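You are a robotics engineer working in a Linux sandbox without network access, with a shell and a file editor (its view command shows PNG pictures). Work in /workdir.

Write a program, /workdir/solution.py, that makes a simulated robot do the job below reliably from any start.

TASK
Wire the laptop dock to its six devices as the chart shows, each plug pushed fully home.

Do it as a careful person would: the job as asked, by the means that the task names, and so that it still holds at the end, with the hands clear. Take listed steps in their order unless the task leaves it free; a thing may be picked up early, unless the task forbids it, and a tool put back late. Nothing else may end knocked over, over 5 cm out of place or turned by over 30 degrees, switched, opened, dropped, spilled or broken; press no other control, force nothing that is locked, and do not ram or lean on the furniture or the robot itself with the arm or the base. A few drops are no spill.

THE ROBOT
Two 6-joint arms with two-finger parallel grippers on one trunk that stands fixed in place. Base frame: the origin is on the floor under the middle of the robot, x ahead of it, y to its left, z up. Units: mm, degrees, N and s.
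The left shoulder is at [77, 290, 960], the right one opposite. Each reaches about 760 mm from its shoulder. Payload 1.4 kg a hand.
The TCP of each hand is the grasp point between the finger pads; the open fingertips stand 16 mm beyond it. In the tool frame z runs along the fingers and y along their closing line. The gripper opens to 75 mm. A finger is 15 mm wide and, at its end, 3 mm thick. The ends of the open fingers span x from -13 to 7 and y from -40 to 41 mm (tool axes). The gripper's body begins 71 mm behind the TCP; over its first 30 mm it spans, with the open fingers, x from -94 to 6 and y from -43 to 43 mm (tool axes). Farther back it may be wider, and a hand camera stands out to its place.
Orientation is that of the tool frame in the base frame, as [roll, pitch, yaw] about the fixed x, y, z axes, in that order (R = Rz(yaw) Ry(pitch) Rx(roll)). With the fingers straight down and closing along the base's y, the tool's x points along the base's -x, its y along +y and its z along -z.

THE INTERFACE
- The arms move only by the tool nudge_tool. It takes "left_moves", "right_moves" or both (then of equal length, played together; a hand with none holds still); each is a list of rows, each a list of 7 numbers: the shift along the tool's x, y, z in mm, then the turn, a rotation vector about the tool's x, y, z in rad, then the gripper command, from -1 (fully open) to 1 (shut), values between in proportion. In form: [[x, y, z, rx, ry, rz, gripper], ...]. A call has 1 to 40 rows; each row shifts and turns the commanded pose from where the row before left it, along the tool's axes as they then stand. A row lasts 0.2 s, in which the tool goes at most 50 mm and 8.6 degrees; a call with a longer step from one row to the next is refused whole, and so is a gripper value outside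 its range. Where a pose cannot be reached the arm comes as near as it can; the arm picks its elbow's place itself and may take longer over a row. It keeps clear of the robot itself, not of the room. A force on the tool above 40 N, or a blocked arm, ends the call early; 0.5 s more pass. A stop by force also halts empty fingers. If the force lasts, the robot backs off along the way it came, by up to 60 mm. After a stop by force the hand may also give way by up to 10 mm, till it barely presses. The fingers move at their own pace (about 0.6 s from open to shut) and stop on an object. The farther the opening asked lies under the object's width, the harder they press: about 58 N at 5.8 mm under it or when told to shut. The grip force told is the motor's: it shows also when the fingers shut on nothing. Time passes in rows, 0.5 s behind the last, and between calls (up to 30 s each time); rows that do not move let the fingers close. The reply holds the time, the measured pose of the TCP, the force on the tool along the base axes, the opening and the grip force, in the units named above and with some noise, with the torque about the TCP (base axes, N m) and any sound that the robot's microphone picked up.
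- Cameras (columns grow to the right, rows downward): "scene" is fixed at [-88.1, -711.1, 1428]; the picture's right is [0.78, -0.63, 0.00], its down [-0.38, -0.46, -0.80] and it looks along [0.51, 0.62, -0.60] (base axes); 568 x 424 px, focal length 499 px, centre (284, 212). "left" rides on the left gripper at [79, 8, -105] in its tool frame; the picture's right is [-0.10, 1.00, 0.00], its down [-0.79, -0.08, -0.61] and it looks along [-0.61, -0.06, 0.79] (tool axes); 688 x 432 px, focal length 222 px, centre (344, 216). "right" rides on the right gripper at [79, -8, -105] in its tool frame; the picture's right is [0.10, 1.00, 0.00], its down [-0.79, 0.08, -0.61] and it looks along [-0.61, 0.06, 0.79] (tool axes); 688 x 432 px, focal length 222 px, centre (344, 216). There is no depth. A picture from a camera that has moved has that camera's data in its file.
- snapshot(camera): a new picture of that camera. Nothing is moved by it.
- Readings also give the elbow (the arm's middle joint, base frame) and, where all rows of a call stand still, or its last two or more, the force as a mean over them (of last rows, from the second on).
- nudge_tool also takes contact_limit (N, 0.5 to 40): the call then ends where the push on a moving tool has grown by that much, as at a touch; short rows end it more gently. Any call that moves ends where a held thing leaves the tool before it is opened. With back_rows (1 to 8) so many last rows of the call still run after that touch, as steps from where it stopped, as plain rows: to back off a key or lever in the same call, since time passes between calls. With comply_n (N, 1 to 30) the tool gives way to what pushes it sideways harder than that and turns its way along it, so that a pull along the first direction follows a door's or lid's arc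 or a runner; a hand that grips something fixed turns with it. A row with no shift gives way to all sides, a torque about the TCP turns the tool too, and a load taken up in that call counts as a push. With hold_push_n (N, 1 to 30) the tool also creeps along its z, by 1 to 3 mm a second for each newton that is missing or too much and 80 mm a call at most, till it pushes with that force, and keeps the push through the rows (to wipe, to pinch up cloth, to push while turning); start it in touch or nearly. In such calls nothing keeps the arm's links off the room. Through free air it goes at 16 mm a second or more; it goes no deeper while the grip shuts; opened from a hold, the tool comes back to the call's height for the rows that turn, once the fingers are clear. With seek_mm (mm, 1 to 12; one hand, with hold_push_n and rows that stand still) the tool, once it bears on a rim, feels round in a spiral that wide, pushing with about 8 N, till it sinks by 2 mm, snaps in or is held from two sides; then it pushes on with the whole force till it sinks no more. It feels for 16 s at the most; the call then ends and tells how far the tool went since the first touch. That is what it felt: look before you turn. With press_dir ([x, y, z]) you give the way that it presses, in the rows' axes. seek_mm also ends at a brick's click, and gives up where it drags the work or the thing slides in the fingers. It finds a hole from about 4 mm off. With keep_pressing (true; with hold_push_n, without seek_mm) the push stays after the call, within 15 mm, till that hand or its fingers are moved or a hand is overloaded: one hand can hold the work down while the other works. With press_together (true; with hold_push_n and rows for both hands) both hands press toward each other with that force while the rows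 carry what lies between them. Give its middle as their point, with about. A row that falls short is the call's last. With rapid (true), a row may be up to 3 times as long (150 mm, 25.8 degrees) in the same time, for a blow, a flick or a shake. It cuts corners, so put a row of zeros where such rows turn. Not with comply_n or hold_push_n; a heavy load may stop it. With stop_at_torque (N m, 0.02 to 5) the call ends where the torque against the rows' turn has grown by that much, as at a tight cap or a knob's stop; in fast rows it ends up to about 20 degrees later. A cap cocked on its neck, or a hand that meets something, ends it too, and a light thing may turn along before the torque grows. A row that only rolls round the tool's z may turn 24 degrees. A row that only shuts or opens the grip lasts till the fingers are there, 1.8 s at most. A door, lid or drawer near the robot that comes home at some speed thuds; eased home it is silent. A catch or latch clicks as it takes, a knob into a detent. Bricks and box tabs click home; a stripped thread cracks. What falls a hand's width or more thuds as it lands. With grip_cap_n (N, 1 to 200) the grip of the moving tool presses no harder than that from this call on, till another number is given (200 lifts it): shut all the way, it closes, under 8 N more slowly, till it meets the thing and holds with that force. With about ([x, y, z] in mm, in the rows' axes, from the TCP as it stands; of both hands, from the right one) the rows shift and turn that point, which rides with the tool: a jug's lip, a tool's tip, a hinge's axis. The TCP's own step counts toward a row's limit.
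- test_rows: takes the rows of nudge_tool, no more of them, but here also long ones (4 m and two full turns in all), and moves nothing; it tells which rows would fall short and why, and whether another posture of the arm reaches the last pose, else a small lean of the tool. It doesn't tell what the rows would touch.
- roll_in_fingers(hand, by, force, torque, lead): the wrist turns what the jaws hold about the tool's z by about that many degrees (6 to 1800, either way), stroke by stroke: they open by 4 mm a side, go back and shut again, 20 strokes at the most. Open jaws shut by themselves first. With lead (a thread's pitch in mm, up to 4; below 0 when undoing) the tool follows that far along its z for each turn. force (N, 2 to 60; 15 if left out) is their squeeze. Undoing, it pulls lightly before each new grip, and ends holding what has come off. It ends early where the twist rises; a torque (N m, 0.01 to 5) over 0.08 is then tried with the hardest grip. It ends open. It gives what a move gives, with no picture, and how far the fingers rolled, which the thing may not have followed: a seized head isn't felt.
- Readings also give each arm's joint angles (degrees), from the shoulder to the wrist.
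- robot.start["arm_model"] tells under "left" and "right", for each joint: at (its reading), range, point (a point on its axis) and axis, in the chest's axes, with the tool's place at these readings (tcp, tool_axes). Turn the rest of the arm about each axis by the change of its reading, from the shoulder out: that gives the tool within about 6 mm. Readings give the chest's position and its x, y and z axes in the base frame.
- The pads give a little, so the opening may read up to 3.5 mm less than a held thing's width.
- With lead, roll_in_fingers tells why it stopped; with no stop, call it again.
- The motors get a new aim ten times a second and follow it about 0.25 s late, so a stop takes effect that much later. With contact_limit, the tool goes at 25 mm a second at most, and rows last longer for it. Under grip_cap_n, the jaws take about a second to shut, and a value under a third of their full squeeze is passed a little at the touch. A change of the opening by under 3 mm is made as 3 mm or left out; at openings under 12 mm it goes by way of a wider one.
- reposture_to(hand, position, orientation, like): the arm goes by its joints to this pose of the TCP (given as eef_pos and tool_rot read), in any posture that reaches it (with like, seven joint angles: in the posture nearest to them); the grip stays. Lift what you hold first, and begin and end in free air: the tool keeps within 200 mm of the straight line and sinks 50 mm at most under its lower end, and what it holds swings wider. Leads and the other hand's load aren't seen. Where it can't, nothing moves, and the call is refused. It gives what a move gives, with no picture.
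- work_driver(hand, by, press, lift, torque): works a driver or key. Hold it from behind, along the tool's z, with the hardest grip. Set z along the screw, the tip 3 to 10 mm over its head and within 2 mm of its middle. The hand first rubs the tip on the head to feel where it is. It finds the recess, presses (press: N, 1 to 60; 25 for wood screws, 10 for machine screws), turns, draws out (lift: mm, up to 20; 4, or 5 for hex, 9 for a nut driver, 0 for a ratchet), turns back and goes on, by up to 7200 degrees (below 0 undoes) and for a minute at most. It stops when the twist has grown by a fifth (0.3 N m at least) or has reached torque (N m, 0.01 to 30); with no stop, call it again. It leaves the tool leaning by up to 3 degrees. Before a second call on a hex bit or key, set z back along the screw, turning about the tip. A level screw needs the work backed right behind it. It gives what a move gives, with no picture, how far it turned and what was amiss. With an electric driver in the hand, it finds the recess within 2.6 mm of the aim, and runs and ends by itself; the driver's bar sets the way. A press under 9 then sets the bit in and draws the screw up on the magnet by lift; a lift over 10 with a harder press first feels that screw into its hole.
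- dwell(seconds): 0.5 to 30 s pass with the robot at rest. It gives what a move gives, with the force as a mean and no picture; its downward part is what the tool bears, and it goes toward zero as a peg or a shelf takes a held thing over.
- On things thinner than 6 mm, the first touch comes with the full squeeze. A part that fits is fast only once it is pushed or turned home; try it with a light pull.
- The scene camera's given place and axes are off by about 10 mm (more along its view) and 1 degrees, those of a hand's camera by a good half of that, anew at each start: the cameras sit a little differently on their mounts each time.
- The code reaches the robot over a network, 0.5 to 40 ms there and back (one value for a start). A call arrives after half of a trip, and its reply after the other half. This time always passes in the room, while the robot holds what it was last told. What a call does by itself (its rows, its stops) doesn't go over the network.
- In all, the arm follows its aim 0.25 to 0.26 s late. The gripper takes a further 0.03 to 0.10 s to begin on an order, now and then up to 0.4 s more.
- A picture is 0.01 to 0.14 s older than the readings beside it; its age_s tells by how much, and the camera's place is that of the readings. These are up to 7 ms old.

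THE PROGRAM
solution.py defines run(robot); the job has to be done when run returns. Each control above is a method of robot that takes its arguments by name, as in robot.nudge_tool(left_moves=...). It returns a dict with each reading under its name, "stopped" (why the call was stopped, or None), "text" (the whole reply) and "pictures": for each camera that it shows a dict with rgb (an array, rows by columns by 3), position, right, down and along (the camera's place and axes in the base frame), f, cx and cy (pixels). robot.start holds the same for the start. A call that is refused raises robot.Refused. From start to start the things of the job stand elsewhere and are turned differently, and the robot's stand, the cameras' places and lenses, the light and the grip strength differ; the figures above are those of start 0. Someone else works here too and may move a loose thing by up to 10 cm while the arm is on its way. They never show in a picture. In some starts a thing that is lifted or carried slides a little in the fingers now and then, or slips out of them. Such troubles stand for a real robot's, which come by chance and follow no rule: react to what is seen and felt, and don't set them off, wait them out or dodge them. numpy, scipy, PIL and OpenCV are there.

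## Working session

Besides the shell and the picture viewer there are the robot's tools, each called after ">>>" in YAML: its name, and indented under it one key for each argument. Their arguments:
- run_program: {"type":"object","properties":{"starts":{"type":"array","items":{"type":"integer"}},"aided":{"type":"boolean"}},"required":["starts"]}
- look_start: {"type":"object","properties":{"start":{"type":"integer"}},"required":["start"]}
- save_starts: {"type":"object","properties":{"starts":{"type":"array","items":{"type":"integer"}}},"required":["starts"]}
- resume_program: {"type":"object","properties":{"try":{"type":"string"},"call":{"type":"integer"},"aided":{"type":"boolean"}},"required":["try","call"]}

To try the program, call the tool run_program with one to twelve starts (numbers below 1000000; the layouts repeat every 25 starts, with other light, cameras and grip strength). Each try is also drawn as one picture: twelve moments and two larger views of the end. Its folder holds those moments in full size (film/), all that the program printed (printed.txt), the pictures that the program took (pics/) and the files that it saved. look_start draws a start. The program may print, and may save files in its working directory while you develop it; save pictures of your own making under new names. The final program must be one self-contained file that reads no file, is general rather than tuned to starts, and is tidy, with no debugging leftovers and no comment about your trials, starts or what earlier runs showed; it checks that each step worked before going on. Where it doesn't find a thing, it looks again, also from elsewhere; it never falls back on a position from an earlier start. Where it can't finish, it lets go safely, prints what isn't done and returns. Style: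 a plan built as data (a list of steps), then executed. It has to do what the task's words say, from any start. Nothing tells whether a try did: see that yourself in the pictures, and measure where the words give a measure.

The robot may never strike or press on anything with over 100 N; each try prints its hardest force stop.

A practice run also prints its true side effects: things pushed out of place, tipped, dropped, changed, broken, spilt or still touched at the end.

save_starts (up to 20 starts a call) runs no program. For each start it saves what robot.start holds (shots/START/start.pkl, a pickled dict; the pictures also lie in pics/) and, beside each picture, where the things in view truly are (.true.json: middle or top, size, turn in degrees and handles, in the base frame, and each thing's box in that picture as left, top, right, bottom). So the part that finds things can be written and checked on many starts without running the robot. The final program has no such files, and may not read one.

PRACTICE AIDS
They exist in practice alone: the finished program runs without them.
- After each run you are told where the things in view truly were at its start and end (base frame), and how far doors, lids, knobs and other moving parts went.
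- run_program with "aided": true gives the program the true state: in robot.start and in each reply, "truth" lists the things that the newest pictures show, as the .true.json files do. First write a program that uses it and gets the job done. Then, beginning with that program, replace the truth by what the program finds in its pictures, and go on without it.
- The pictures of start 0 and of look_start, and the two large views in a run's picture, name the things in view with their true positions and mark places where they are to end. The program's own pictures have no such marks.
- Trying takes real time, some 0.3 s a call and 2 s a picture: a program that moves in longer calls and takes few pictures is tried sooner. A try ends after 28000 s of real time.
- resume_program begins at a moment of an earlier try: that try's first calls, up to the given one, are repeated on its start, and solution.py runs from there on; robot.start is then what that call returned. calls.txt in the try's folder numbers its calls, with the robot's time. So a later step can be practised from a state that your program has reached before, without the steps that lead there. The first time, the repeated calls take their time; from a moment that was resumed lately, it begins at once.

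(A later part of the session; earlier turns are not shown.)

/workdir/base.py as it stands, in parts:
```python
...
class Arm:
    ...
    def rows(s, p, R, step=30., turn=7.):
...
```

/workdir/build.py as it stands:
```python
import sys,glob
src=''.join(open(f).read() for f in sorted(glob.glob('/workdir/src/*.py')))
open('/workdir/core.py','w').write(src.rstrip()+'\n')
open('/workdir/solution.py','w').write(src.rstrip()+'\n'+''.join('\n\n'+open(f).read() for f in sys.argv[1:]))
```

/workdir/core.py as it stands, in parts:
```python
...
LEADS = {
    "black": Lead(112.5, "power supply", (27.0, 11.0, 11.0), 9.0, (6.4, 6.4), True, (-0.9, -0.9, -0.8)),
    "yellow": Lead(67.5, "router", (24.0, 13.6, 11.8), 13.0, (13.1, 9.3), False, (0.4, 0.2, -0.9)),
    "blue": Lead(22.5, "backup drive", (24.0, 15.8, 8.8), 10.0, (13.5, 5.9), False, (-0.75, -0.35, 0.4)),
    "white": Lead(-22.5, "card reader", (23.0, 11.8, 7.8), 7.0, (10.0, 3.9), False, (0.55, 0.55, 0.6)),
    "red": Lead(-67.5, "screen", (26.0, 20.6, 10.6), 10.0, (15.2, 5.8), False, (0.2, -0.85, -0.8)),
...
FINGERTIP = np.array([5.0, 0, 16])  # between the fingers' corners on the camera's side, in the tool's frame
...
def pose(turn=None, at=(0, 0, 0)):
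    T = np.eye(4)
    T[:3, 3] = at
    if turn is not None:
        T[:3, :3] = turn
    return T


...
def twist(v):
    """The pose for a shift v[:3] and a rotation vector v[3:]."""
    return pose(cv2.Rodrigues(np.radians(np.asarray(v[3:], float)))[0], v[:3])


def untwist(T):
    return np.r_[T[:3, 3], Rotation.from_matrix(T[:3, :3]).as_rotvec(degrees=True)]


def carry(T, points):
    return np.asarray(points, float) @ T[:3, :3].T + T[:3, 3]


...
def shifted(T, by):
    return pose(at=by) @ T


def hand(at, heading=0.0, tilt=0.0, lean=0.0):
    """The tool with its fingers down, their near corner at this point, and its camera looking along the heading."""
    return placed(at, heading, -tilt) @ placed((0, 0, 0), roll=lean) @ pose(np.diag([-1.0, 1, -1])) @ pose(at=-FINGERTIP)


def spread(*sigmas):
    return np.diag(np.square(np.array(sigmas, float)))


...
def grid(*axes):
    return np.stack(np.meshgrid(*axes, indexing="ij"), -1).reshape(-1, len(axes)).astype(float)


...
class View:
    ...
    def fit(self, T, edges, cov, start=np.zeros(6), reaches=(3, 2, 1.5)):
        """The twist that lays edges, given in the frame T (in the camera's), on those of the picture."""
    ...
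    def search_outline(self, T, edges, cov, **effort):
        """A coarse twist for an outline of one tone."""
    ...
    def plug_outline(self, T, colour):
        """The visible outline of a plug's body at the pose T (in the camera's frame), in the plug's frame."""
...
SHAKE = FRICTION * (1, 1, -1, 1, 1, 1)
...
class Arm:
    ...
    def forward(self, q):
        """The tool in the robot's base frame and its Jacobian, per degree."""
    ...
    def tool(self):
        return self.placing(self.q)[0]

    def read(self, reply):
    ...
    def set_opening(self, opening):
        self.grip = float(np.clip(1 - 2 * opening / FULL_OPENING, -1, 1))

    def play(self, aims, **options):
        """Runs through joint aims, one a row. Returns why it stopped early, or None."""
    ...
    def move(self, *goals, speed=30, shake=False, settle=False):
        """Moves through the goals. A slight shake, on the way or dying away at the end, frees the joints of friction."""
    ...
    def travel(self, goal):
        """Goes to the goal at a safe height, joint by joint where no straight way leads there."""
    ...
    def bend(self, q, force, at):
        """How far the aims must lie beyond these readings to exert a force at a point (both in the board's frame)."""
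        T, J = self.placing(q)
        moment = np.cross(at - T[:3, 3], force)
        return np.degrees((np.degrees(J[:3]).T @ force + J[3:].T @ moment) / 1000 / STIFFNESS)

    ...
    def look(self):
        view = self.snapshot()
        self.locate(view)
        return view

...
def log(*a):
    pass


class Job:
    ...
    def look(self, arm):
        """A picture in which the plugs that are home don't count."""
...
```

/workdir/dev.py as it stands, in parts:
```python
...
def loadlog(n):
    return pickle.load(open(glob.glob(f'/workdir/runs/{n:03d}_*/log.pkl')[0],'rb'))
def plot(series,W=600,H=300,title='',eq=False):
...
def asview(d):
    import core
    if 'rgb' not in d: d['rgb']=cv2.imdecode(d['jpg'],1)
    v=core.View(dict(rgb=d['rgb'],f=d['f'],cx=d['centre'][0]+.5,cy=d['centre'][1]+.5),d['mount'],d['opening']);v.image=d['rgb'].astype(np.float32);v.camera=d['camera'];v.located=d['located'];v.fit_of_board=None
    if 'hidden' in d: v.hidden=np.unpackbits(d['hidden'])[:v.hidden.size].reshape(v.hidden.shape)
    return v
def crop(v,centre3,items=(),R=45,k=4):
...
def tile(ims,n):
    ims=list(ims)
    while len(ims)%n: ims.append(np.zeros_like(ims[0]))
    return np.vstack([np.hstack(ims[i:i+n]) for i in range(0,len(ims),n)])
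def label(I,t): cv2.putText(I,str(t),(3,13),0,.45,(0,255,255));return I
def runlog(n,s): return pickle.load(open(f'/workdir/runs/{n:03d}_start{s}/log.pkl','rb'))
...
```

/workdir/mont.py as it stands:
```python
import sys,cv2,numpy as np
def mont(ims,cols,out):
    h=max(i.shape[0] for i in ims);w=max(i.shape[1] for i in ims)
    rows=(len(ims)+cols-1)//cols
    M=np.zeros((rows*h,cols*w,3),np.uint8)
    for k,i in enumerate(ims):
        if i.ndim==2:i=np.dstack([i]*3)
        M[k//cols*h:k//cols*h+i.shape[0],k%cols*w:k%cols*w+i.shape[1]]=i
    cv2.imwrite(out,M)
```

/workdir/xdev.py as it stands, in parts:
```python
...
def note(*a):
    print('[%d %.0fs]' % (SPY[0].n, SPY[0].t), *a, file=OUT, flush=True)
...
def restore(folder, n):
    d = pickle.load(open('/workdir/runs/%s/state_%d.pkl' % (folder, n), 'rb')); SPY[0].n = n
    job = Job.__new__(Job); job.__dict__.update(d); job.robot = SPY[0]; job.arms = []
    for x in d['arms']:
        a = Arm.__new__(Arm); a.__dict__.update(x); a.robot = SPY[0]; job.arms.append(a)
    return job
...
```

```bash
cd /workdir; cat runs/012*/log.txt | cut -c1-330
```

```text
[27 43s]    ! ['stops so far: 1', 'stopped in row 10 (left hand): the arm was blocked (hand on something outside); the commanded pose is now the measured one']
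[27 43s] [5, 10, 15, 18, 18, 18, 18, 18] cmd off 146 mm 30 deg joint [ -3.1  -2.   -3.7 -22.5   8.1  -0.1] force [-3.   1.6 -0.3] moved [-11.1   5.2  -1.7] dq [-0.2 -0.2  0.1  3.  -1.  -0.1] stopped in row 10 (left hand): the arm was blocked (hand on something outside); the commanded pose is now the measured one
[28 44s]    still [-1.3 -0.1 -0.2] [-0.5 -0.1  0.6] dq [-0.2 -0.1  0.   0.2 -0.6 -0.1]
[29 46s]    back [-3.7  1.2  2.3 -0.8 -0.8  0.1] aim-q [-0.  -0.5  0.7  0.2 -1.1  0.2]
[30 48s]    back2 [-2.8 -1.6  1.7  0.1 -1.2 -0.6] aim-q [-0.1 -0.6  0.4  2.  -1.8 -0.1]
[32 53s]    ! ['stops so far: 2', 'stopped in row 12 (left hand): the arm was blocked (hand on something outside); the commanded pose is now the measured one']
[32 53s] [5, 10, 15, 21, 21, 21, 21, 21, 21] cmd off 172 mm 35 deg joint [ -3.6  -2.3  -4.4 -26.2   9.4  -0.1] force [-5.7  2.7 -0.2] moved [-13.5   5.9  -1.4] dq [-0.1 -1.1  1.7  2.  -0.9 -0.1] stopped in row 12 (left hand): the arm was blocked (hand on something outside); the commanded pose is now the measured one
[33 54s]    still [-1.5 -0.9  1.2] [-0.5  0.2  2.5] dq [-0.1 -1.1  1.6 -1.4 -0.5 -0.1]
[34 57s]    back [-4.8 -1.   0.3  0.2 -1.3 -0.6] aim-q [-0.  -0.4  0.2  2.  -1.9 -0.2]
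[35 59s]    back2 [-5.  -1.  -0.   0.5 -0.8 -0.1] aim-q [ 0.1 -0.2  0.3  3.  -2.   0. ]
[37 63s]    ! ['stops so far: 3', 'stopped in row 11 (left hand): the arm was blocked (hand on something outside); the commanded pose is now the measured one']
[37 63s] [5, 10, 15, 20, 24, 24, 24, 24, 24, 24] cmd off 196 mm 40 deg joint [ -4.1  -2.6  -4.9 -30.   10.8  -0.1] force [-3.2  2.2  0.9] moved [-8.5  4.7  1.1] dq [-0.3 -1.1  1.5  1.2 -1.  -0.5] stopped in row 11 (left hand): the arm was blocked (hand on something outside); the commanded pose is now the measured one
[38 64s]    still [-1.4  1.   0.6] [0.3 0.7 3.8] dq [-0.2 -1.1  1.5 -1.2 -0.6 -0.5]
[39 67s]    back [-2.4 -2.   2.5  0.7 -0.4  0. ] aim-q [ 0.2 -0.7  0.4  3.3 -1.5  0.1]
[40 69s]    back2 [ 2.   0.4  2.3 -0.2 -0.  -0.4] aim-q [ 0.2 -1.   0.1  4.  -1.4 -0.1]
[42 74s]    ! ['stops so far: 4', 'stopped in row 11 (left hand): the arm was blocked (hand on something outside); the commanded pose is now the measured one']
[42 74s] [5, 10, 15, 18, 25, 32, 25, 18, 12, 6, 1] cmd off 259 mm 53 deg joint [ -5.5  -3.4  -6.6 -40.   14.3  -0.1] force [-4.4  2.3  0.7] moved [-4.5  4.6 13.1] dq [-0.5 -2.   0.4  2.5 -1.  -0. ] stopped in row 11 (left hand): the arm was blocked (hand on something outside); the commanded pose is now the measured one
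[43 75s]    still [-3.1  0.6  4. ] [ 1.7  0.7 15.2] dq [-0.4 -2.   0.3  0.8 -0.7 -0. ]
[44 77s]    back [ 2.9 -0.5  6.1 -0.4 -0.2 -0. ] aim-q [ 0.  -1.8  0.4  4.5 -1.9 -0.1]
[45 80s]    back2 [ 6.9  0.5  2.6 -0.2  0.9  0.2] aim-q [-0.2 -2.4  0.   4.5 -2.  -0.3]
[47 85s]    ! ['stops so far: 5', 'stopped in row 11 (left hand): the arm was blocked (hand on something outside); the commanded pose is now the measured one']
[47 85s] [5, 10, 15, 18, 25, 32, 32, 32, 32, 25, 18, 12, 6, 1] cmd off 260 mm 53 deg joint [ -5.5  -3.5  -6.6 -40.1  14.4  -0.1] force [-5.7  3.8  0. ] moved [-7.1  6.6 10.5] dq [-0.5 -2.7  2.4  0.9 -0.9 -0.5] stopped in row 11 (left hand): the arm was blocked (hand on something outside); the commanded pose is now the measured o
[48 86s]    still [-3.1  0.7  3.7] [ 2.7  1.  14.5] dq [-0.4 -2.6  1.9 -1.2 -0.7 -0.5]
[49 88s]    back [-0.3 -1.   2.5  0.4 -0.2  0.1] aim-q [-0.  -2.5  0.3  5.3 -1.7  0. ]
[50 91s]    back2 [ 0.8  1.1 -1.9 -0.2  0.1 -0. ] aim-q [-0.  -2.2 -0.1  5.4 -1.7  0.1]
[50 91s] end
```

```bash
cd /workdir; cat > e9.py <<'E'
def experiment(robot):
    job = restore('011_start2', 23); A = job.arms[0]
    np.set_printoptions(precision=2)
    front = hand((-3, 90, 26), 0, 30); rest = shifted(front, (-20, 0, 0))
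    A.set_opening(0); A.travel(rest); A.look()
    def dither():
        A.play([A.aim + SHAKE * s * (-1) ** i for i, s in enumerate(np.linspace(1.9, 0.7, 7))] + [A.aim])
    def series(tag, n=3):
        for i in range(n):
            dither(); note('   ', tag, 'aim-q', A.aim - A.q, A.force)
    series('before', 2)
    for prof, kw in (([4, 8, 12, 15, 15, 15, 12, 8, 4, 1], {}), ([4, 8, 12, 16, 20, 20, 20, 20, 20, 20, 20], {}), ([4, 8, 12, 15, 30, 30, 15, 10, 5, 1], dict(rapid=True)), ([4, 8, 12, 15, 30, 30, 30, 15, 10, 5, 1], dict(rapid=True))):
        A.move(shifted(front, (6, 0, 0)), speed=3, shake=True)
        q = A.q.copy(); at = carry(A.tool, FINGERTIP); b = A.bend(q, np.array([1, 0, -0.1]), at); T0 = A.tool
        aims = [q + A.bias + f * b for f in prof]; rows = []; last = A.forward(A.aim)[0]
        for a in aims:
            T = A.forward(a)[0]; s = untwist(inv(last) @ T); rows.append([*map(float, s[:3]), *map(float, np.radians(s[3:])), 1.0]); last = T
        rep = robot.nudge_tool(left_moves=rows, **kw); A.read(rep); A.aim = aims[-1]
        note(prof, 'force', A.force, 'moved', A.tool[:3, 3] - T0[:3, 3], 'dq', A.q - q)
        if rep['stopped']:
            A.aim = A.q.copy(); print(rep['text'])
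            for i in range(4):
                A.read(robot.dwell(seconds=0.5)); note('   dwell', A.force, A.tool[:3, 3] - T0[:3, 3], 'dq', A.q - q)
        A.move(rest, speed=8); note('    back aim-q', A.aim - A.q)
        series('after')
        A.bias = A.aim - A.q
E
python3 build.py xdev.py e9.py
```

```text
(no output)
```

>>> resume_program:
  try: "011_start2"
  call: 23

```text
start 2: the program ran to its end; ended at 99 s after 36 calls; force stops 0; side effects: none; picture: runs/013_start2/film.png
truly, at the start (base frame, mm): black lead middle [358.0, 194.0, 743.0]; black plug middle [366.0, 381.0, 745.0], turned -3.0 degrees; black plug middle [350.0, 9.0, 745.0], turned 177.0 degrees; yellow lead middle [433.0, -270.0, 743.0]; yellow plug middle [442.0, -81.0, 746.0], turned -3.0 degrees; yellow plug middle [424.0, -459.0, 746.0], turned 177.0 degrees; blue lead middle [507.0, 218.0, 743.0]; blue plug middle [504.0, 405.0, 744.0], turned 1.0 degrees; blue plug middle [509.0, 31.0, 744.0], turned -179.0 degrees; white lead middle [483.0, -233.0, 743.0]; white plug middle [502.0, -47.0, 744.0], turned -6.0 degrees; white plug middle [465.0, -419.0, 744.0], turned 174.0 degrees; red lead middle [423.0, 173.0, 743.0]; red plug middle [413.0, 358.0, 745.0], turned 3.0 degrees; red plug middle [433.0, -13.0, 745.0], turned -177.0 degrees; green lead middle [370.0, -236.0, 743.0]
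truly, at the end (base frame, mm): black lead middle [358.0, 194.0, 743.0]; black plug middle [366.0, 381.0, 745.0], turned -3.0 degrees; yellow lead middle [433.0, -270.0, 743.0]; yellow plug middle [442.0, -81.0, 746.0], turned -3.0 degrees; yellow plug middle [424.0, -459.0, 746.0], turned 177.0 degrees; blue lead middle [507.0, 218.0, 743.0]; blue plug middle [509.0, 31.0, 744.0], turned -179.0 degrees; white lead middle [483.0, -233.0, 743.0]; white plug middle [502.0, -47.0, 744.0], turned -6.0 degrees; white plug middle [465.0, -419.0, 744.0], turned 174.0 degrees; red lead middle [423.0, 173.0, 743.0]; red plug middle [413.0, 358.0, 745.0], turned 3.0 degrees; red plug middle [433.0, -13.0, 745.0], turned -177.0 degrees; green lead middle [370.0, -236.0, 743.0]; green plug middle [373.0, -47.0, 745.0], turned -1.0 degrees; green plug middle [366.0, -426.0, 745.0], turned 179.0 degrees
time: 59.7
left_eef_pos: [535.9, 64.6, 789.0]
left_tool_rot: [179.2, 24.9, -179.6]
left_ft_force: [-3.0, 1.3, 0.2]
left_mean force: [-19.03, -0.49, 0.29]
left_wrist_torque: [0.0, 0.08, -0.02]
left_gripper_width: 0.0
left_grip_force: 41.0
left_joint angles: [28.1, 56.0, 0.0, 66.5, 35.7, 102.3, 26.3]
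left_elbow: [271.2, 188.0, 1108.1]
right_eef_pos: [406.6, -423.6, 894.2]
right_tool_rot: [179.1, 6.2, 177.8]
right_ft_force: [0.4, 0.0, 0.6]
right_mean force: [-0.84, 0.54, -0.14]
right_wrist_torque: [-0.04, 0.0, 0.0]
right_gripper_width: 0.0
right_grip_force: 40.5
right_joint angles: [-18.9, 27.1, 0.0, 89.8, 57.4, 87.3, -16.5]
right_elbow: [192.9, -345.0, 1195.0]
left joints allow a turn about the tool's z of: [150.0, -90.0]
chest position: [0.0, 0.1, 960.2]
chest axes: [[1.0, 0.0, 0.0], [0.0, 1.0, 0.0], [0.0, 0.0, 1.0]]
stops so far: 1
stopped in row 11 (left hand): the arm was blocked (hand on something outside); the commanded pose is now the measured one
time: 87.2
left_eef_pos: [531.7, 65.4, 792.1]
left_tool_rot: [179.2, 25.0, -179.6]
left_ft_force: [-5.5, 2.8, 0.9]
left_wrist_torque: [-0.01, -0.01, 0.03]
left_gripper_width: 0.0
left_grip_force: 40.7
left_joint angles: [28.3, 54.6, 0.0, 68.4, 35.2, 102.4, 26.4]
left_elbow: [266.8, 189.1, 1113.1]
right_eef_pos: [406.8, -423.4, 894.1]
right_tool_rot: [179.0, 6.2, 177.8]
right_ft_force: [0.1, 0.5, -0.3]
right_wrist_torque: [0.01, 0.03, 0.03]
right_gripper_width: 0.0
right_grip_force: 40.8
right_joint angles: [-18.9, 27.1, 0.0, 89.8, 57.4, 87.3, -16.6]
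right_elbow: [192.9, -345.0, 1195.0]
left joints allow a turn about the tool's z of: [150.0, -90.0]
chest position: [0.1, 0.2, 960.2]
chest axes: [[1.0, 0.0002, 0.0], [-0.0002, 1.0, 0.0], [0.0, 0.0, 1.0]]
stops so far: 2
stopped in row 8 (left hand): the arm was blocked (hand on something outside); the commanded pose is now the measured one
```

```bash
cd /workdir; cat runs/013*/log.txt | cut -c1-230; head -30 runs/013*/printed.txt | cut -c1-200
```

```text
[26 39s]     before aim-q [-0.08 -0.34 -0.1   0.5  -0.06  0.16] [ 0.4  -0.01 -0.3 ]
[27 41s]     before aim-q [ 0.1  -0.15 -0.67  0.51  0.13  0.1 ] [-3.84  2.5   1.  ]
[29 47s] [4, 8, 12, 15, 15, 15, 12, 8, 4, 1] force [-0.9  -0.08  2.3 ] moved [-0.6  -0.2  -0.14] dq [ 0.03 -0.1   0.23 -0.14 -0.07 -0.08]
[30 48s]     back aim-q [ 0.29 -1.13  0.04 -0.29  0.75  0.37]
[31 50s]     after aim-q [ 0.16  0.01 -1.14  0.49  0.13  0.27] [ 0.41  0.19 -0.4 ]
[32 52s]     after aim-q [ 0.07 -0.03 -0.55  0.13  0.19  0.21] [-2.16  1.66  0.4 ]
[33 54s]     after aim-q [ 0.06 -0.02 -0.47  0.5  -0.09 -0.11] [ 0.29 -0.51  0.  ]
[35 60s]    ! ['stops so far: 1', 'stopped in row 11 (left hand): the arm was blocked (hand on something outside); the commanded pose is now the measured one']
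[35 60s] [4, 8, 12, 16, 20, 20, 20, 20, 20, 20, 20] force [-2.97  1.38  0.2 ] moved [-6.91  4.83 -1.17] dq [-0.37  0.   -0.31  2.45 -0.88 -0.04]
[36 61s]    dwell [-1.39  0.54 -0.1 ] [-0.73  0.95  0.66] dq [-0.26  0.01 -0.32  0.7  -0.68 -0.04]
[37 62s]    dwell [-1.17  1.13  0.5 ] [-0.73  0.95  0.66] dq [-0.26  0.01 -0.32  0.7  -0.68 -0.04]
[38 63s]    dwell [-0.97  1.13  0.4 ] [-0.65  0.95  0.66] dq [-0.26  0.01 -0.33  0.69 -0.68 -0.04]
[39 64s]    dwell [-0.96  1.73  0.5 ] [-0.65  0.95  0.66] dq [-0.26  0.01 -0.33  0.69 -0.68 -0.04]
[40 65s]     back aim-q [ 0.19 -0.82  1.34  1.04 -0.64  0.36]
[41 67s]     after aim-q [-0.04 -0.61  0.51  2.1  -1.17  0.01] [-0.08  0.6   1.1 ]
[42 69s]     after aim-q [-0.13 -0.64  0.4   2.41 -1.31 -0.1 ] [-3.02  3.28 -0.6 ]
[43 71s]     after aim-q [-0.05 -0.62  0.6   2.15 -1.2  -0.02] [-1.89  0.35 -1.1 ]
[45 75s] [4, 8, 12, 15, 30, 30, 15, 10, 5, 1] force [ 1.57 -1.04 -0.8 ] moved [-0.15 -0.4   1.03] dq [ 0.03 -0.25  0.28 -0.22 -0.08 -0.1 ]
[46 76s]     back aim-q [ 0.28 -2.    1.68  1.78 -0.71  0.27]
[47 78s]     after aim-q [ 0.03 -0.97  0.61  2.67 -1.31 -0.09] [-0.04 -1.5  -1.2 ]
[48 81s]     after aim-q [ 0.02 -0.82  0.48  2.86 -1.08  0.07] [ 0.98 -0.73 -0.7 ]
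[49 83s]     after aim-q [-0.1  -0.84  0.57  2.85 -1.25 -0.12] [-1.65  1.94  0.2 ]
[51 87s]    ! ['stops so far: 2', 'stopped in row 8 (left hand): the arm was blocked (hand on something outside); the commanded pose is now the measured one']
[51 87s] [4, 8, 12, 15, 30, 30, 30, 15, 10, 5, 1] force [-5.43  2.94  0.9 ] moved [-10.95   5.79   2.31] dq [-0.32 -1.52  1.82  1.63 -1.15 -0.32]
[52 88s]    dwell [-1.7  -0.16  2.3 ] [0.89 0.92 6.19] dq [-0.28 -1.5   1.67 -1.29 -0.55 -0.27]
[53 89s]    dwell [-1.59  0.44  1.  ] [0.89 0.92 6.19] dq [-0.28 -1.5   1.67 -1.29 -0.55 -0.27]
[54 90s]    dwell [-2.27  1.06  2.7 ] [0.89 0.92 6.19] dq [-0.28 -1.5   1.67 -1.29 -0.55 -0.27]
[55 91s]    dwell [-1.98  0.65  2.5 ] [0.89 0.92 6.19] dq [-0.27 -1.5   1.67 -1.29 -0.51 -0.27]
[56 92s]     back aim-q [ 0.35 -1.83  0.22  5.36 -1.33  0.32]
[57 94s]     after aim-q [ 0.11 -1.76  0.55  5.38 -2.12 -0.11] [ 1.99 -0.35 -1.  ]
[58 97s]     after aim-q [ 0.09 -1.26 -0.24  5.57 -1.92  0.1 ] [1.11 0.27 0.7 ]
[59 99s]     after aim-q [ 0.1  -1.33  0.46  5.16 -2.21 -0.09] [-0.11 -0.4  -0.4 ]
[59 99s] end
time: 59.7
left_eef_pos: [535.9, 64.6, 789.0]
left_tool_rot: [179.2, 24.9, -179.6]
left_ft_force: [-3.0, 1.3, 0.2]
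left_mean force: [-19.03, -0.49, 0.29]
left_wrist_torque: [0.0, 0.08, -0.02]
left_gripper_width: 0.0
left_grip_force: 41.0
left_joint angles: [28.1, 56.0, 0.0, 66.5, 35.7, 102.3, 26.3]
left_elbow: [271.2, 188.0, 1108.1]
right_eef_pos: [406.6, -423.6, 894.2]
right_tool_rot: [179.1, 6.2, 177.8]
right_ft_force: [0.4, 0.0, 0.6]
right_mean force: [-0.84, 0.54, -0.14]
right_wrist_torque: [-0.04, 0.0, 0.0]
right_gripper_width: 0.0
right_grip_force: 40.5
right_joint angles: [-18.9, 27.1, 0.0, 89.8, 57.4, 87.3, -16.5]
right_elbow: [192.9, -345.0, 1195.0]
left joints allow a turn about the tool's z of: [150.0, -90.0]
chest position: [0.0, 0.1, 960.2]
chest axes: [[1.0, 0.0, 0.0], [0.0, 1.0, 0.0], [0.0, 0.0, 1.0]]
stops so far: 1
stopped in row 11 (left hand): the arm was blocked (hand on something outside); the commanded pose is now the measured one
time: 87.2
left_eef_pos: [531.7, 65.4, 792.1]
left_tool_rot: [179.2, 25.0, -179.6]
left_ft_force: [-5.5, 2.8, 0.9]
left_wrist_torque: [-0.01, -0.01, 0.03]
left_gripper_width: 0.0
```

```bash
cd /workdir; for i in 2 3 4; do echo "--- e$i"; cut -c1-220 e$i.py | head -40; done; ls runs
```

```text
--- e2
def run(robot):
    L, R = Arm(robot, 'left'), Arm(robot, 'right')
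    def s(A, tag=''):
        r = robot.snapshot(camera=A.side); LOG.append((tag, A.side, r, dict(A.r), A.cp.copy(), A.cR.copy()))
    LOG.append(('start', 'left', robot.start, robot.start, L.cp.copy(), L.cR.copy()))
    LOG.append(('start', 'right', robot.start, robot.start, R.cp.copy(), R.cR.copy()))
    R.go([330, -400, 950], toolR(0, 0))
    for p, h, t in [([450, 300, 880], 0, 20), ([540, 300, 850], 0, 30), ([560, 290, 815], -20, 30), ([550, 200, 830], -8, 35), ([550, 200, 830], 20, 25), ([540, 100, 830], -8, 35),
                    ([540, 100, 860], -40, 20), ([530, 0, 830], -8, 35), ([480, 50, 900], -10, 10), ([420, 100, 830], -80, 25), ([420, 300, 830], 60, 25), ([420, 200, 900], 0, 30)]:
        L.go(p, toolR(h, t), hold=2); s(L)
    L.go([330, 400, 950], toolR(0, 0))
    for p, h, t in [([400, -350, 880], 0, 20), ([470, -370, 830], -8, 35), ([470, -370, 815], 20, 30), ([480, -280, 830], -8, 35), ([480, -280, 830], -35, 25), ([500, -180, 830], -8, 35),
                    ([500, -150, 860], 30, 20), ([520, -80, 830], -8, 35), ([470, -50, 900], 0, 10), ([400, -100, 830], 80, 25), ([380, -400, 830], -70, 25), ([400, -200, 900], 0, 30)]:
        R.go(p, toolR(h, t), hold=2); s(R)
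    # side views of the left gripper
    R.go([400, -130, 900], toolR(0, 0))
    L.go([400, 40, 900], toolR(0, 0))
    R.go([400, -110, 950], toolR(85, 35), hold=2); s(R, 'side'); s(L, 'side')
    for g in (0, 0.6, 1):
        L.grip = g; L.go(L.cp, L.cR, hold=5); s(R, 'side'); s(L, 'side')
    dump()
--- e3
def run(robot):
    L, R = Arm(robot, 'left'), Arm(robot, 'right')
    R.go([330, -400, 950], toolR(0, 0))
    D = []
    for A, pos in ((L, [490, 180, 830]), (R, [480, -60, 830])):
        K = Kin(robot.start, A.side)
        A.go(pos, toolR(0, 25), hold=2)
        q0 = K.ik(A.cp, A.cR, A.q[J6]); qc = q0.copy()
        def step(qs, tag, hold=0):
            nonlocal qc
            rows = []
            for q in qs:
                p, Rm, _ = K.fk(q); rows += A.rows(p, Rm); A.cp, A.cR = p, Rm
            qc = np.array(qs[-1])
            r = robot.nudge_tool(**{A.side + '_moves': rows + [[0]*6 + [-1]] * hold}); A.read(r)
            D.append((A.side, tag, qc - q0, K.ik(A.p, A.R, A.q[J6]) - q0, A.q[J6] - q0, A.f, r[A.side + '_wrist_torque'], r['time']))
        sg = np.array([1, 1, -1, 1, 1, 1.])
        for k in list(np.arange(0, 2, .2)) + list(np.arange(2, -2, -.2)) + list(np.arange(-2, 2.01, .2)):
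            step([q0 + sg * k], 'ramp')
        rng = np.random.default_rng(1)
        for i in range(14):
            t = q0 + rng.uniform(-1, 1, 6)
            step([t + sg * a * (-1) ** j for j, a in enumerate(np.linspace(2.0, 0, 11))], 'dither')
        for i in range(40):
            step([q0 + rng.uniform(-1.8, 1.8, 6)], 'rand')
            if i % 8 == 0: step([qc], 'stay', 5)
        A.go([330, 400 if A is L else -400, 950], toolR(0, 0))
    pickle.dump(D, open('log.pkl', 'wb'))
--- e4
def run(robot):
    robot = Spy(robot)
    try:
        arms = begin(robot); L, R = arms
        save('begin', robot, arms)
        A, colour = L, 'black'
        lead = LEADS[colour]
        P = placed((402 - 555.5, 264 + 80.5, 5.5), 85) @ pose(at=(18 - 9, 0, 0))
        G = grip_on(colour)
        A.set_opening(34)
        A.move(shifted(P @ G, (0, 0, 120)), shifted(P @ G, (0, 0, 45)), speed=40)
        v = A.look(); P, f = fit_plug(v, P, colour, spread(8, 8, 1.5, 1, 1, 6)); print(fitinfo(v), show(P), f.share, f.count); keep('above', A, v, P=P, colour=colour)
        A.set_opening(24)
        A.move(shifted(P @ G, (0, 0, 16)), speed=15, settle=7)
        v = A.look(); P, f = fit_plug(v, P, colour, spread(3, 3, 1.5, 1, 1, 3)); print(fitinfo(v), show(P), f.share, f.count, 'tool', showh(A.tool), 'want', showh(P @ G)); keep('near', A, v, P=P, colour=colour)
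        for dz in (8, 3, 0, -3, -6):
            A.move(shifted(P @ G, (0, 0, dz)), speed=5); print(dz, showh(A.tool), A.force)
        v = A.look(); P, f = fit_plug(v, P, colour, spread(3, 3, 1.5, 1, 1, 3)); print(fitinfo(v), show(P), f.share, f.count, 'tool', showh(A.tool)); keep('down', A, v, P=P, colour=colour)
        A.open_to(0); print('closed', A.opening, A.reply['left_grip_force'], showh(A.tool)); print(A.reply['text'])
        v = A.look(); P, f = fit_plug(v, P, colour, spread(3, 3, 1.5, 1, 1, 3)); print(fitinfo(v), show(P), f.share, f.count, 'tool', showh(A.tool)); keep('shut', A, v, P=P, colour=colour)
        held = inv(A.tool) @ P; print('held', show(G @ held))
        S = socket_pose(colour, lead.device)
        A.move(shifted(A.tool, (0, 0, 40)), shifted(S @ inv(held), (-50, 0, 10)), shifted(S @ inv(held), (-22, 0, 0)), speed=25, settle=7)
        for i in range(3):
            v = A.look(); P, f = fit_plug(v, A.tool @ held, colour, spread(1.5, .5, .5, .5, 1, .5)); print(fitinfo(v), show(P), f.share, f.count, A.opening); keep('front', A, v, P=P, colour=colour)
            print('held', show(G @ inv(A.tool) @ P))
            A.move(shifted(S @ inv(held), (-lead.nose - 5, 0, 0)), speed=5, settle=9); print(show(A.tool @ held))
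        save('front', robot, arms, held=held)
        for x in np.arange(-lead.nose - 3, 12, 2):
            A.move(shifted(S @ inv(held), (x, 0, 0)), speed=3); print(x, show(A.tool @ held), A.force)
        v = A.look(); P, f = fit_plug(v, A.tool @ held, colour, spread(1.5, .5, .5, .5, 1, .5)); print(fitinfo(v), show(P), f.share, f.count, A.opening); keep('in', A, v, P=P, colour=colour)
    finally:
        dump()
003_start0
004_start0
005_start0
006_start0
007_start0
008_start0
009_start0
010_start1
010_start10
010_start17
010_start2
010_start21
010_start24
010_start3
010_start4
010_start5
010_start6
010_start7
010_start8
011_start2
012_start2
013_start2
```

```bash
cd /workdir; cat > q1.py <<'E'
from dev import *
D=loadlog(3) if 0 else None
for n in (3,4,5):
    try:
        D=loadlog(n)
        if isinstance(D,list) and D[0][1]=='ramp': break
    except Exception as e: pass
print(n,len(D))
ims=[]
for j in range(6):
    S=[]
    for side in ('left','right'):
        R=[d for d in D if d[0]==side and d[1]=='ramp'];S.append(([d[2][j] for d in R],[d[2][j]-d[3][j] for d in R]))
    R=[d for d in D if d[0]=='left' and d[1]=='rand'];pr=[d for d in D if d[0]=='left']
    ims.append(plot(S,400,220,'j%d lag vs aim'%j))
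for j in range(6):
    S=[]
    for side in ('left','right'):
        pr=[d for d in D if d[0]==side];I=[i for i,d in enumerate(pr) if d[1]=='rand']
        S.append(([pr[i][2][j]-pr[i-1][3][j] for i in I],[pr[i][2][j]-pr[i][3][j] for i in I],0))
    ims.append(plot(S,400,220,'j%d lag after vs before'%j))
cv2.imwrite('v/a.png',tile(ims,3))
E
python3 q1.py
```

```text
5 220
```

View /workdir/v/a.png

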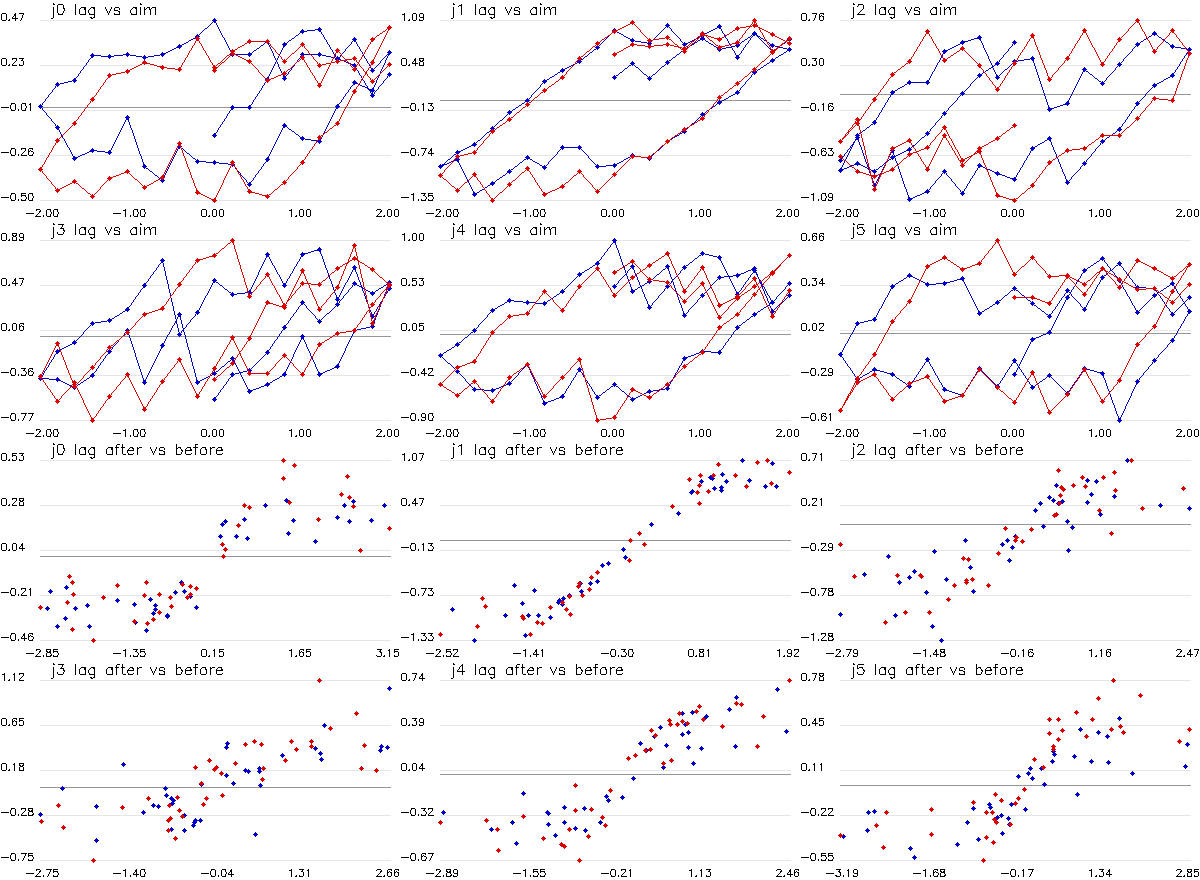

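```bash
cd /workdir; cat > s5.py <<'E'
from dev import *
import core,sys
L=runlog(int(sys.argv[1]),int(sys.argv[2]));ns=list(map(int,sys.argv[3].split(',')));R=int(sys.argv[4]) if len(sys.argv)>4 else 40;ims=[]
for n in ns:
    d=min([d for d in L if 'P' in d],key=lambda d:abs(d['n']-n));v=asview(d);c=d['colour']
    Ln,W,H=core.LEADS[c].body;X=core.carry(d['P'],core.grid((-Ln,0),(-W/2,W/2),(-H/2,H/2)))
    ims.append(label(crop(v,core.carry(d['P'],(-Ln/2,0,0)),[(X,(255,0,255))],R,240//R//1 if R<=60 else 2),'%d %s %s'%(d['n'],d['tag'],c)))
    ims[-1]=cv2.resize(ims[-1],(320,320),interpolation=cv2.INTER_AREA)
cv2.imwrite('v/a.png',tile(ims,4))
E
grep -E 'sight red|front red' runs/011_start2/log.txt | tail -18 | cut -c1-60; python3 s5.py 11 2 432,436,439,451,456,461,464,544 45
```

```text
[202 330s] sight red (-144.8 396.8 6.0 | r0.4 p-2.6 y94.5) s
[204 333s] sight red (-144.7 396.8 6.1 | r0.4 p-3.0 y95.0) s
[419 711s] sight red (-122.1 8.4 5.1 | r-0.2 p-0.6 y-86.8) s
[421 713s] sight red (-122.1 8.3 5.3 | r-0.1 p0.3 y-87.5) sh
[423 716s] sight red (-122.9 8.4 5.0 | r-0.5 p0.2 y-87.0) sh
[432 732s] sight red (-87.3 -3.1 4.9 | r-0.4 p-0.9 y-57.5) s
[434 734s] sight red (-86.1 -3.8 5.4 | r-0.2 p-2.1 y-56.2) s
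[436 737s] sight red (-84.3 -2.9 4.8 | r-0.1 p-1.5 y-56.8) s
[439 743s] front red (-22.1 -271.2 27.3 | r0.5 p0.7 y0.5) No
[457 780s] sight red (-166.4 41.5 5.0 | r0.6 p-2.0 y98.9) sh
[459 783s] sight red (-166.8 41.9 5.8 | r0.6 p-2.3 y98.7) sh
[461 786s] sight red (-166.4 42.3 5.5 | r0.8 p-2.3 y98.0) sh
[464 792s] front red (-26.5 -68.5 29.0 | r-0.2 p-0.1 y0.6) N
[534 935s] sight red (-64.3 -42.8 5.0 | r0.3 p-1.0 y26.2) sh
[536 938s] sight red (-63.4 -42.0 4.7 | r0.6 p-2.2 y26.2) sh
[539 943s] sight red (-62.1 -40.7 4.9 | r0.4 p-2.4 y29.6) sh
[541 946s] sight red (-61.9 -40.9 5.1 | r0.2 p-0.9 y29.1) sh
[544 950s] front red (-12.8 -61.8 40.4 | r1.0 p-3.4 y-0.3) N
```

View /workdir/v/a.png

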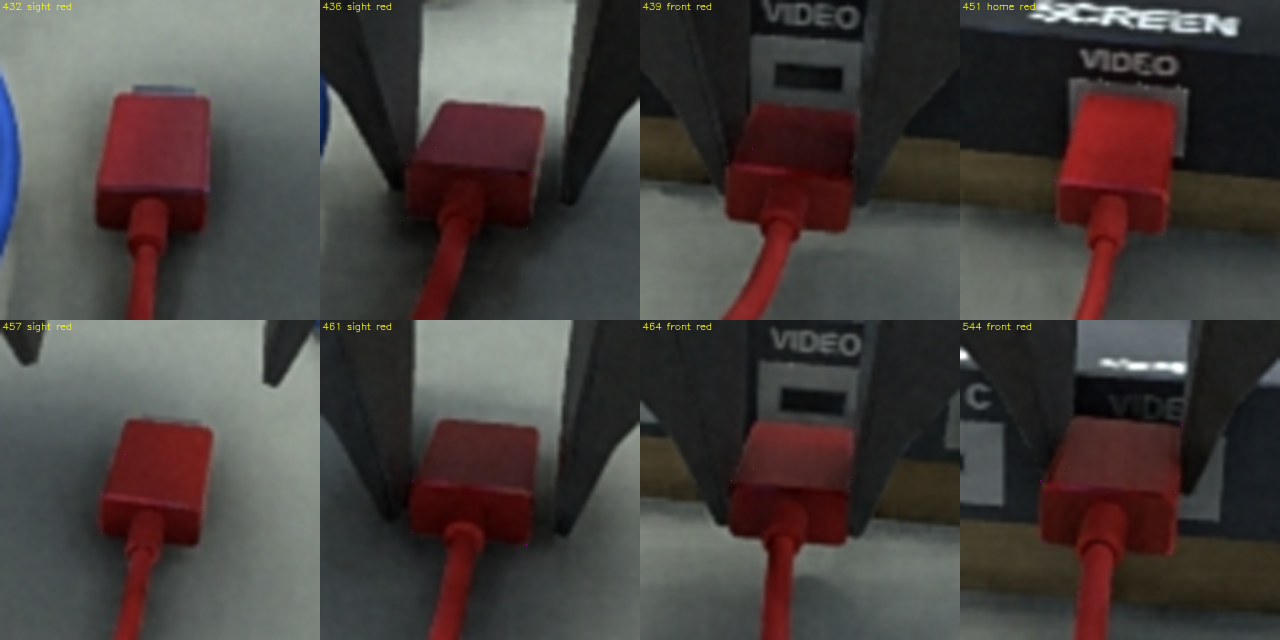

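```bash
cd /workdir; cat > s6.py <<'E'
from dev import *
from core import *
import re
L=runlog(11,2);T={}
for l in open('runs/011_start2/log.txt'):
    m=re.match(r'\[(\d+) .*(front|home) .*TRUE \[(.*)\] y(\S+) t(\d+)',l)
    if m: T[int(m[1])]=np.array(m[3].split(),float)
def show(T): return '(%.1f %.1f %.1f | r%.1f p%.1f y%.1f)' % (*T[:3, 3], *Rotation.from_matrix(T[:3, :3]).as_euler('xyz', degrees=True))
ims=[];V=[d for d in L if d['tag'] in('front','home')]
for i,d in enumerate(V):
    v=asview(d);c=d['colour'];P=d['P'];tr=None
    if d['tag']=='front' and d['n'] in T and i+1<len(V) and V[i+1]['tag']=='home':
        tr=T[d['n']]-T[V[i+1]['n']];P=pose(P[:3,:3],(V[i+1]['P'][0,3]+tr[0],*P[1:3,3]))
    seen=inv(v.camera)@P;cov=spread(.2,2,2,1,1,1)
    st,_=v.search_outline(seen,v.plug_outline(seen,c),cov)
    for _ in range(2): f=v.fit(seen,v.plug_outline(seen@twist(st),c),cov,st);st=f.twist
    Q=P@twist(st);S=V[i+1]['P'] if tr is not None else pose() if d['tag']=='front' else P
    print(d['n'],d['tag'],c,show(inv(S)@d['P']) if tr is not None else '','->',show(inv(S)@Q),'%.2f/%.0f'%(f.share,f.count),tr if tr is not None else '')
    e=v.plug_outline(inv(v.camera)@Q,c)
    ims.append(cv2.resize(label(crop(v,carry(Q,(-12,0,0)),[(carry(Q,e.points),(255,0,255))],30,4),'%d %s'%(d['n'],d['tag'])),(210,210),interpolation=cv2.INTER_AREA))
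cv2.imwrite('v/a.png',tile(ims,6))
E
python3 s6.py
```

```text
35 front blue (-23.6 -0.1 2.4 | r0.1 p-0.2 y-0.2) -> (-25.0 0.4 1.0 | r0.1 p0.1 y-0.2) 1.00/17 [-25.    0.7   1. ]
43 home blue  -> (0.0 -0.1 0.2 | r-0.4 p-0.0 y0.6) 0.75/55 
61 front white (-21.3 2.0 5.8 | r0.1 p-0.3 y-0.3) -> (-19.9 1.9 6.3 | r0.0 p-0.2 y-0.2) 1.00/11 [-19.9   2.5   5. ]
68 home white  -> (-0.0 0.0 0.3 | r-0.4 p0.2 y-0.4) 0.95/59 
79 front green  -> (-28.4 -110.8 35.6 | r0.5 p-0.7 y-0.1) 0.91/11 
92 home green  -> (0.0 0.8 -0.0 | r0.3 p-0.0 y0.2) 0.82/53 
119 front black (-26.3 1.8 1.6 | r-0.0 p-0.3 y-0.3) -> (-27.9 3.1 3.1 | r0.0 p-0.2 y-0.4) 0.71/14 [-27.9   2.7   4. ]
140 home black  -> (-0.0 1.0 -0.3 | r-0.0 p-0.0 y-0.2) 0.54/39 
223 front blue (-19.7 2.0 5.2 | r1.2 p-1.4 y0.1) -> (-23.0 2.0 4.8 | r1.3 p-1.3 y0.1) 0.70/18 [-23.    2.6   3. ]
234 home blue  -> (0.0 0.3 0.5 | r-0.2 p0.2 y-0.1) 0.83/60 
269 front green  -> (-25.5 -365.2 37.0 | r-0.7 p-1.1 y-0.1) 0.39/12 
279 home green  -> (-0.0 0.7 -0.5 | r0.1 p-0.0 y0.2) 0.71/45 
301 front black (-20.7 4.1 6.0 | r0.6 p-1.0 y0.2) -> (-21.9 5.5 6.8 | r0.5 p-1.1 y0.3) 0.87/16 [-21.9   4.5   6. ]
311 home black  -> (-0.0 -0.5 -0.3 | r-0.1 p-0.1 y-0.2) 0.56/41 
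347 front yellow (-26.0 -0.3 4.5 | r0.6 p-0.8 y-0.2) -> (-27.0 0.3 4.0 | r0.5 p-0.7 y-0.2) 0.62/9 [-27.    0.7   5. ]
380 home yellow  -> (0.0 -0.5 0.2 | r-0.6 p-0.0 y-0.7) 0.77/56 
393 front yellow (-28.8 -4.8 5.9 | r0.2 p0.1 y-0.8) -> (-29.2 -4.0 7.3 | r0.2 p0.2 y-0.7) 0.96/14 [-29.2  -4.3   7. ]
414 home yellow  -> (-0.0 -0.1 -0.6 | r-0.2 p-0.0 y0.1) 0.79/57 
439 front red (-21.8 -1.5 -2.2 | r0.5 p0.7 y0.5) -> (-25.1 -1.8 -1.4 | r0.9 p0.8 y0.3) 0.98/31 [-25.1  -1.4  -2. ]
451 home red  -> (0.0 -1.0 0.1 | r-0.0 p0.1 y-0.1) 0.63/55 
464 front red  -> (-26.5 -69.0 28.5 | r-0.3 p-0.5 y0.7) 1.00/30 
544 front red  -> (-12.8 -61.9 40.1 | r1.4 p-3.4 y-0.2) 0.46/19 
```

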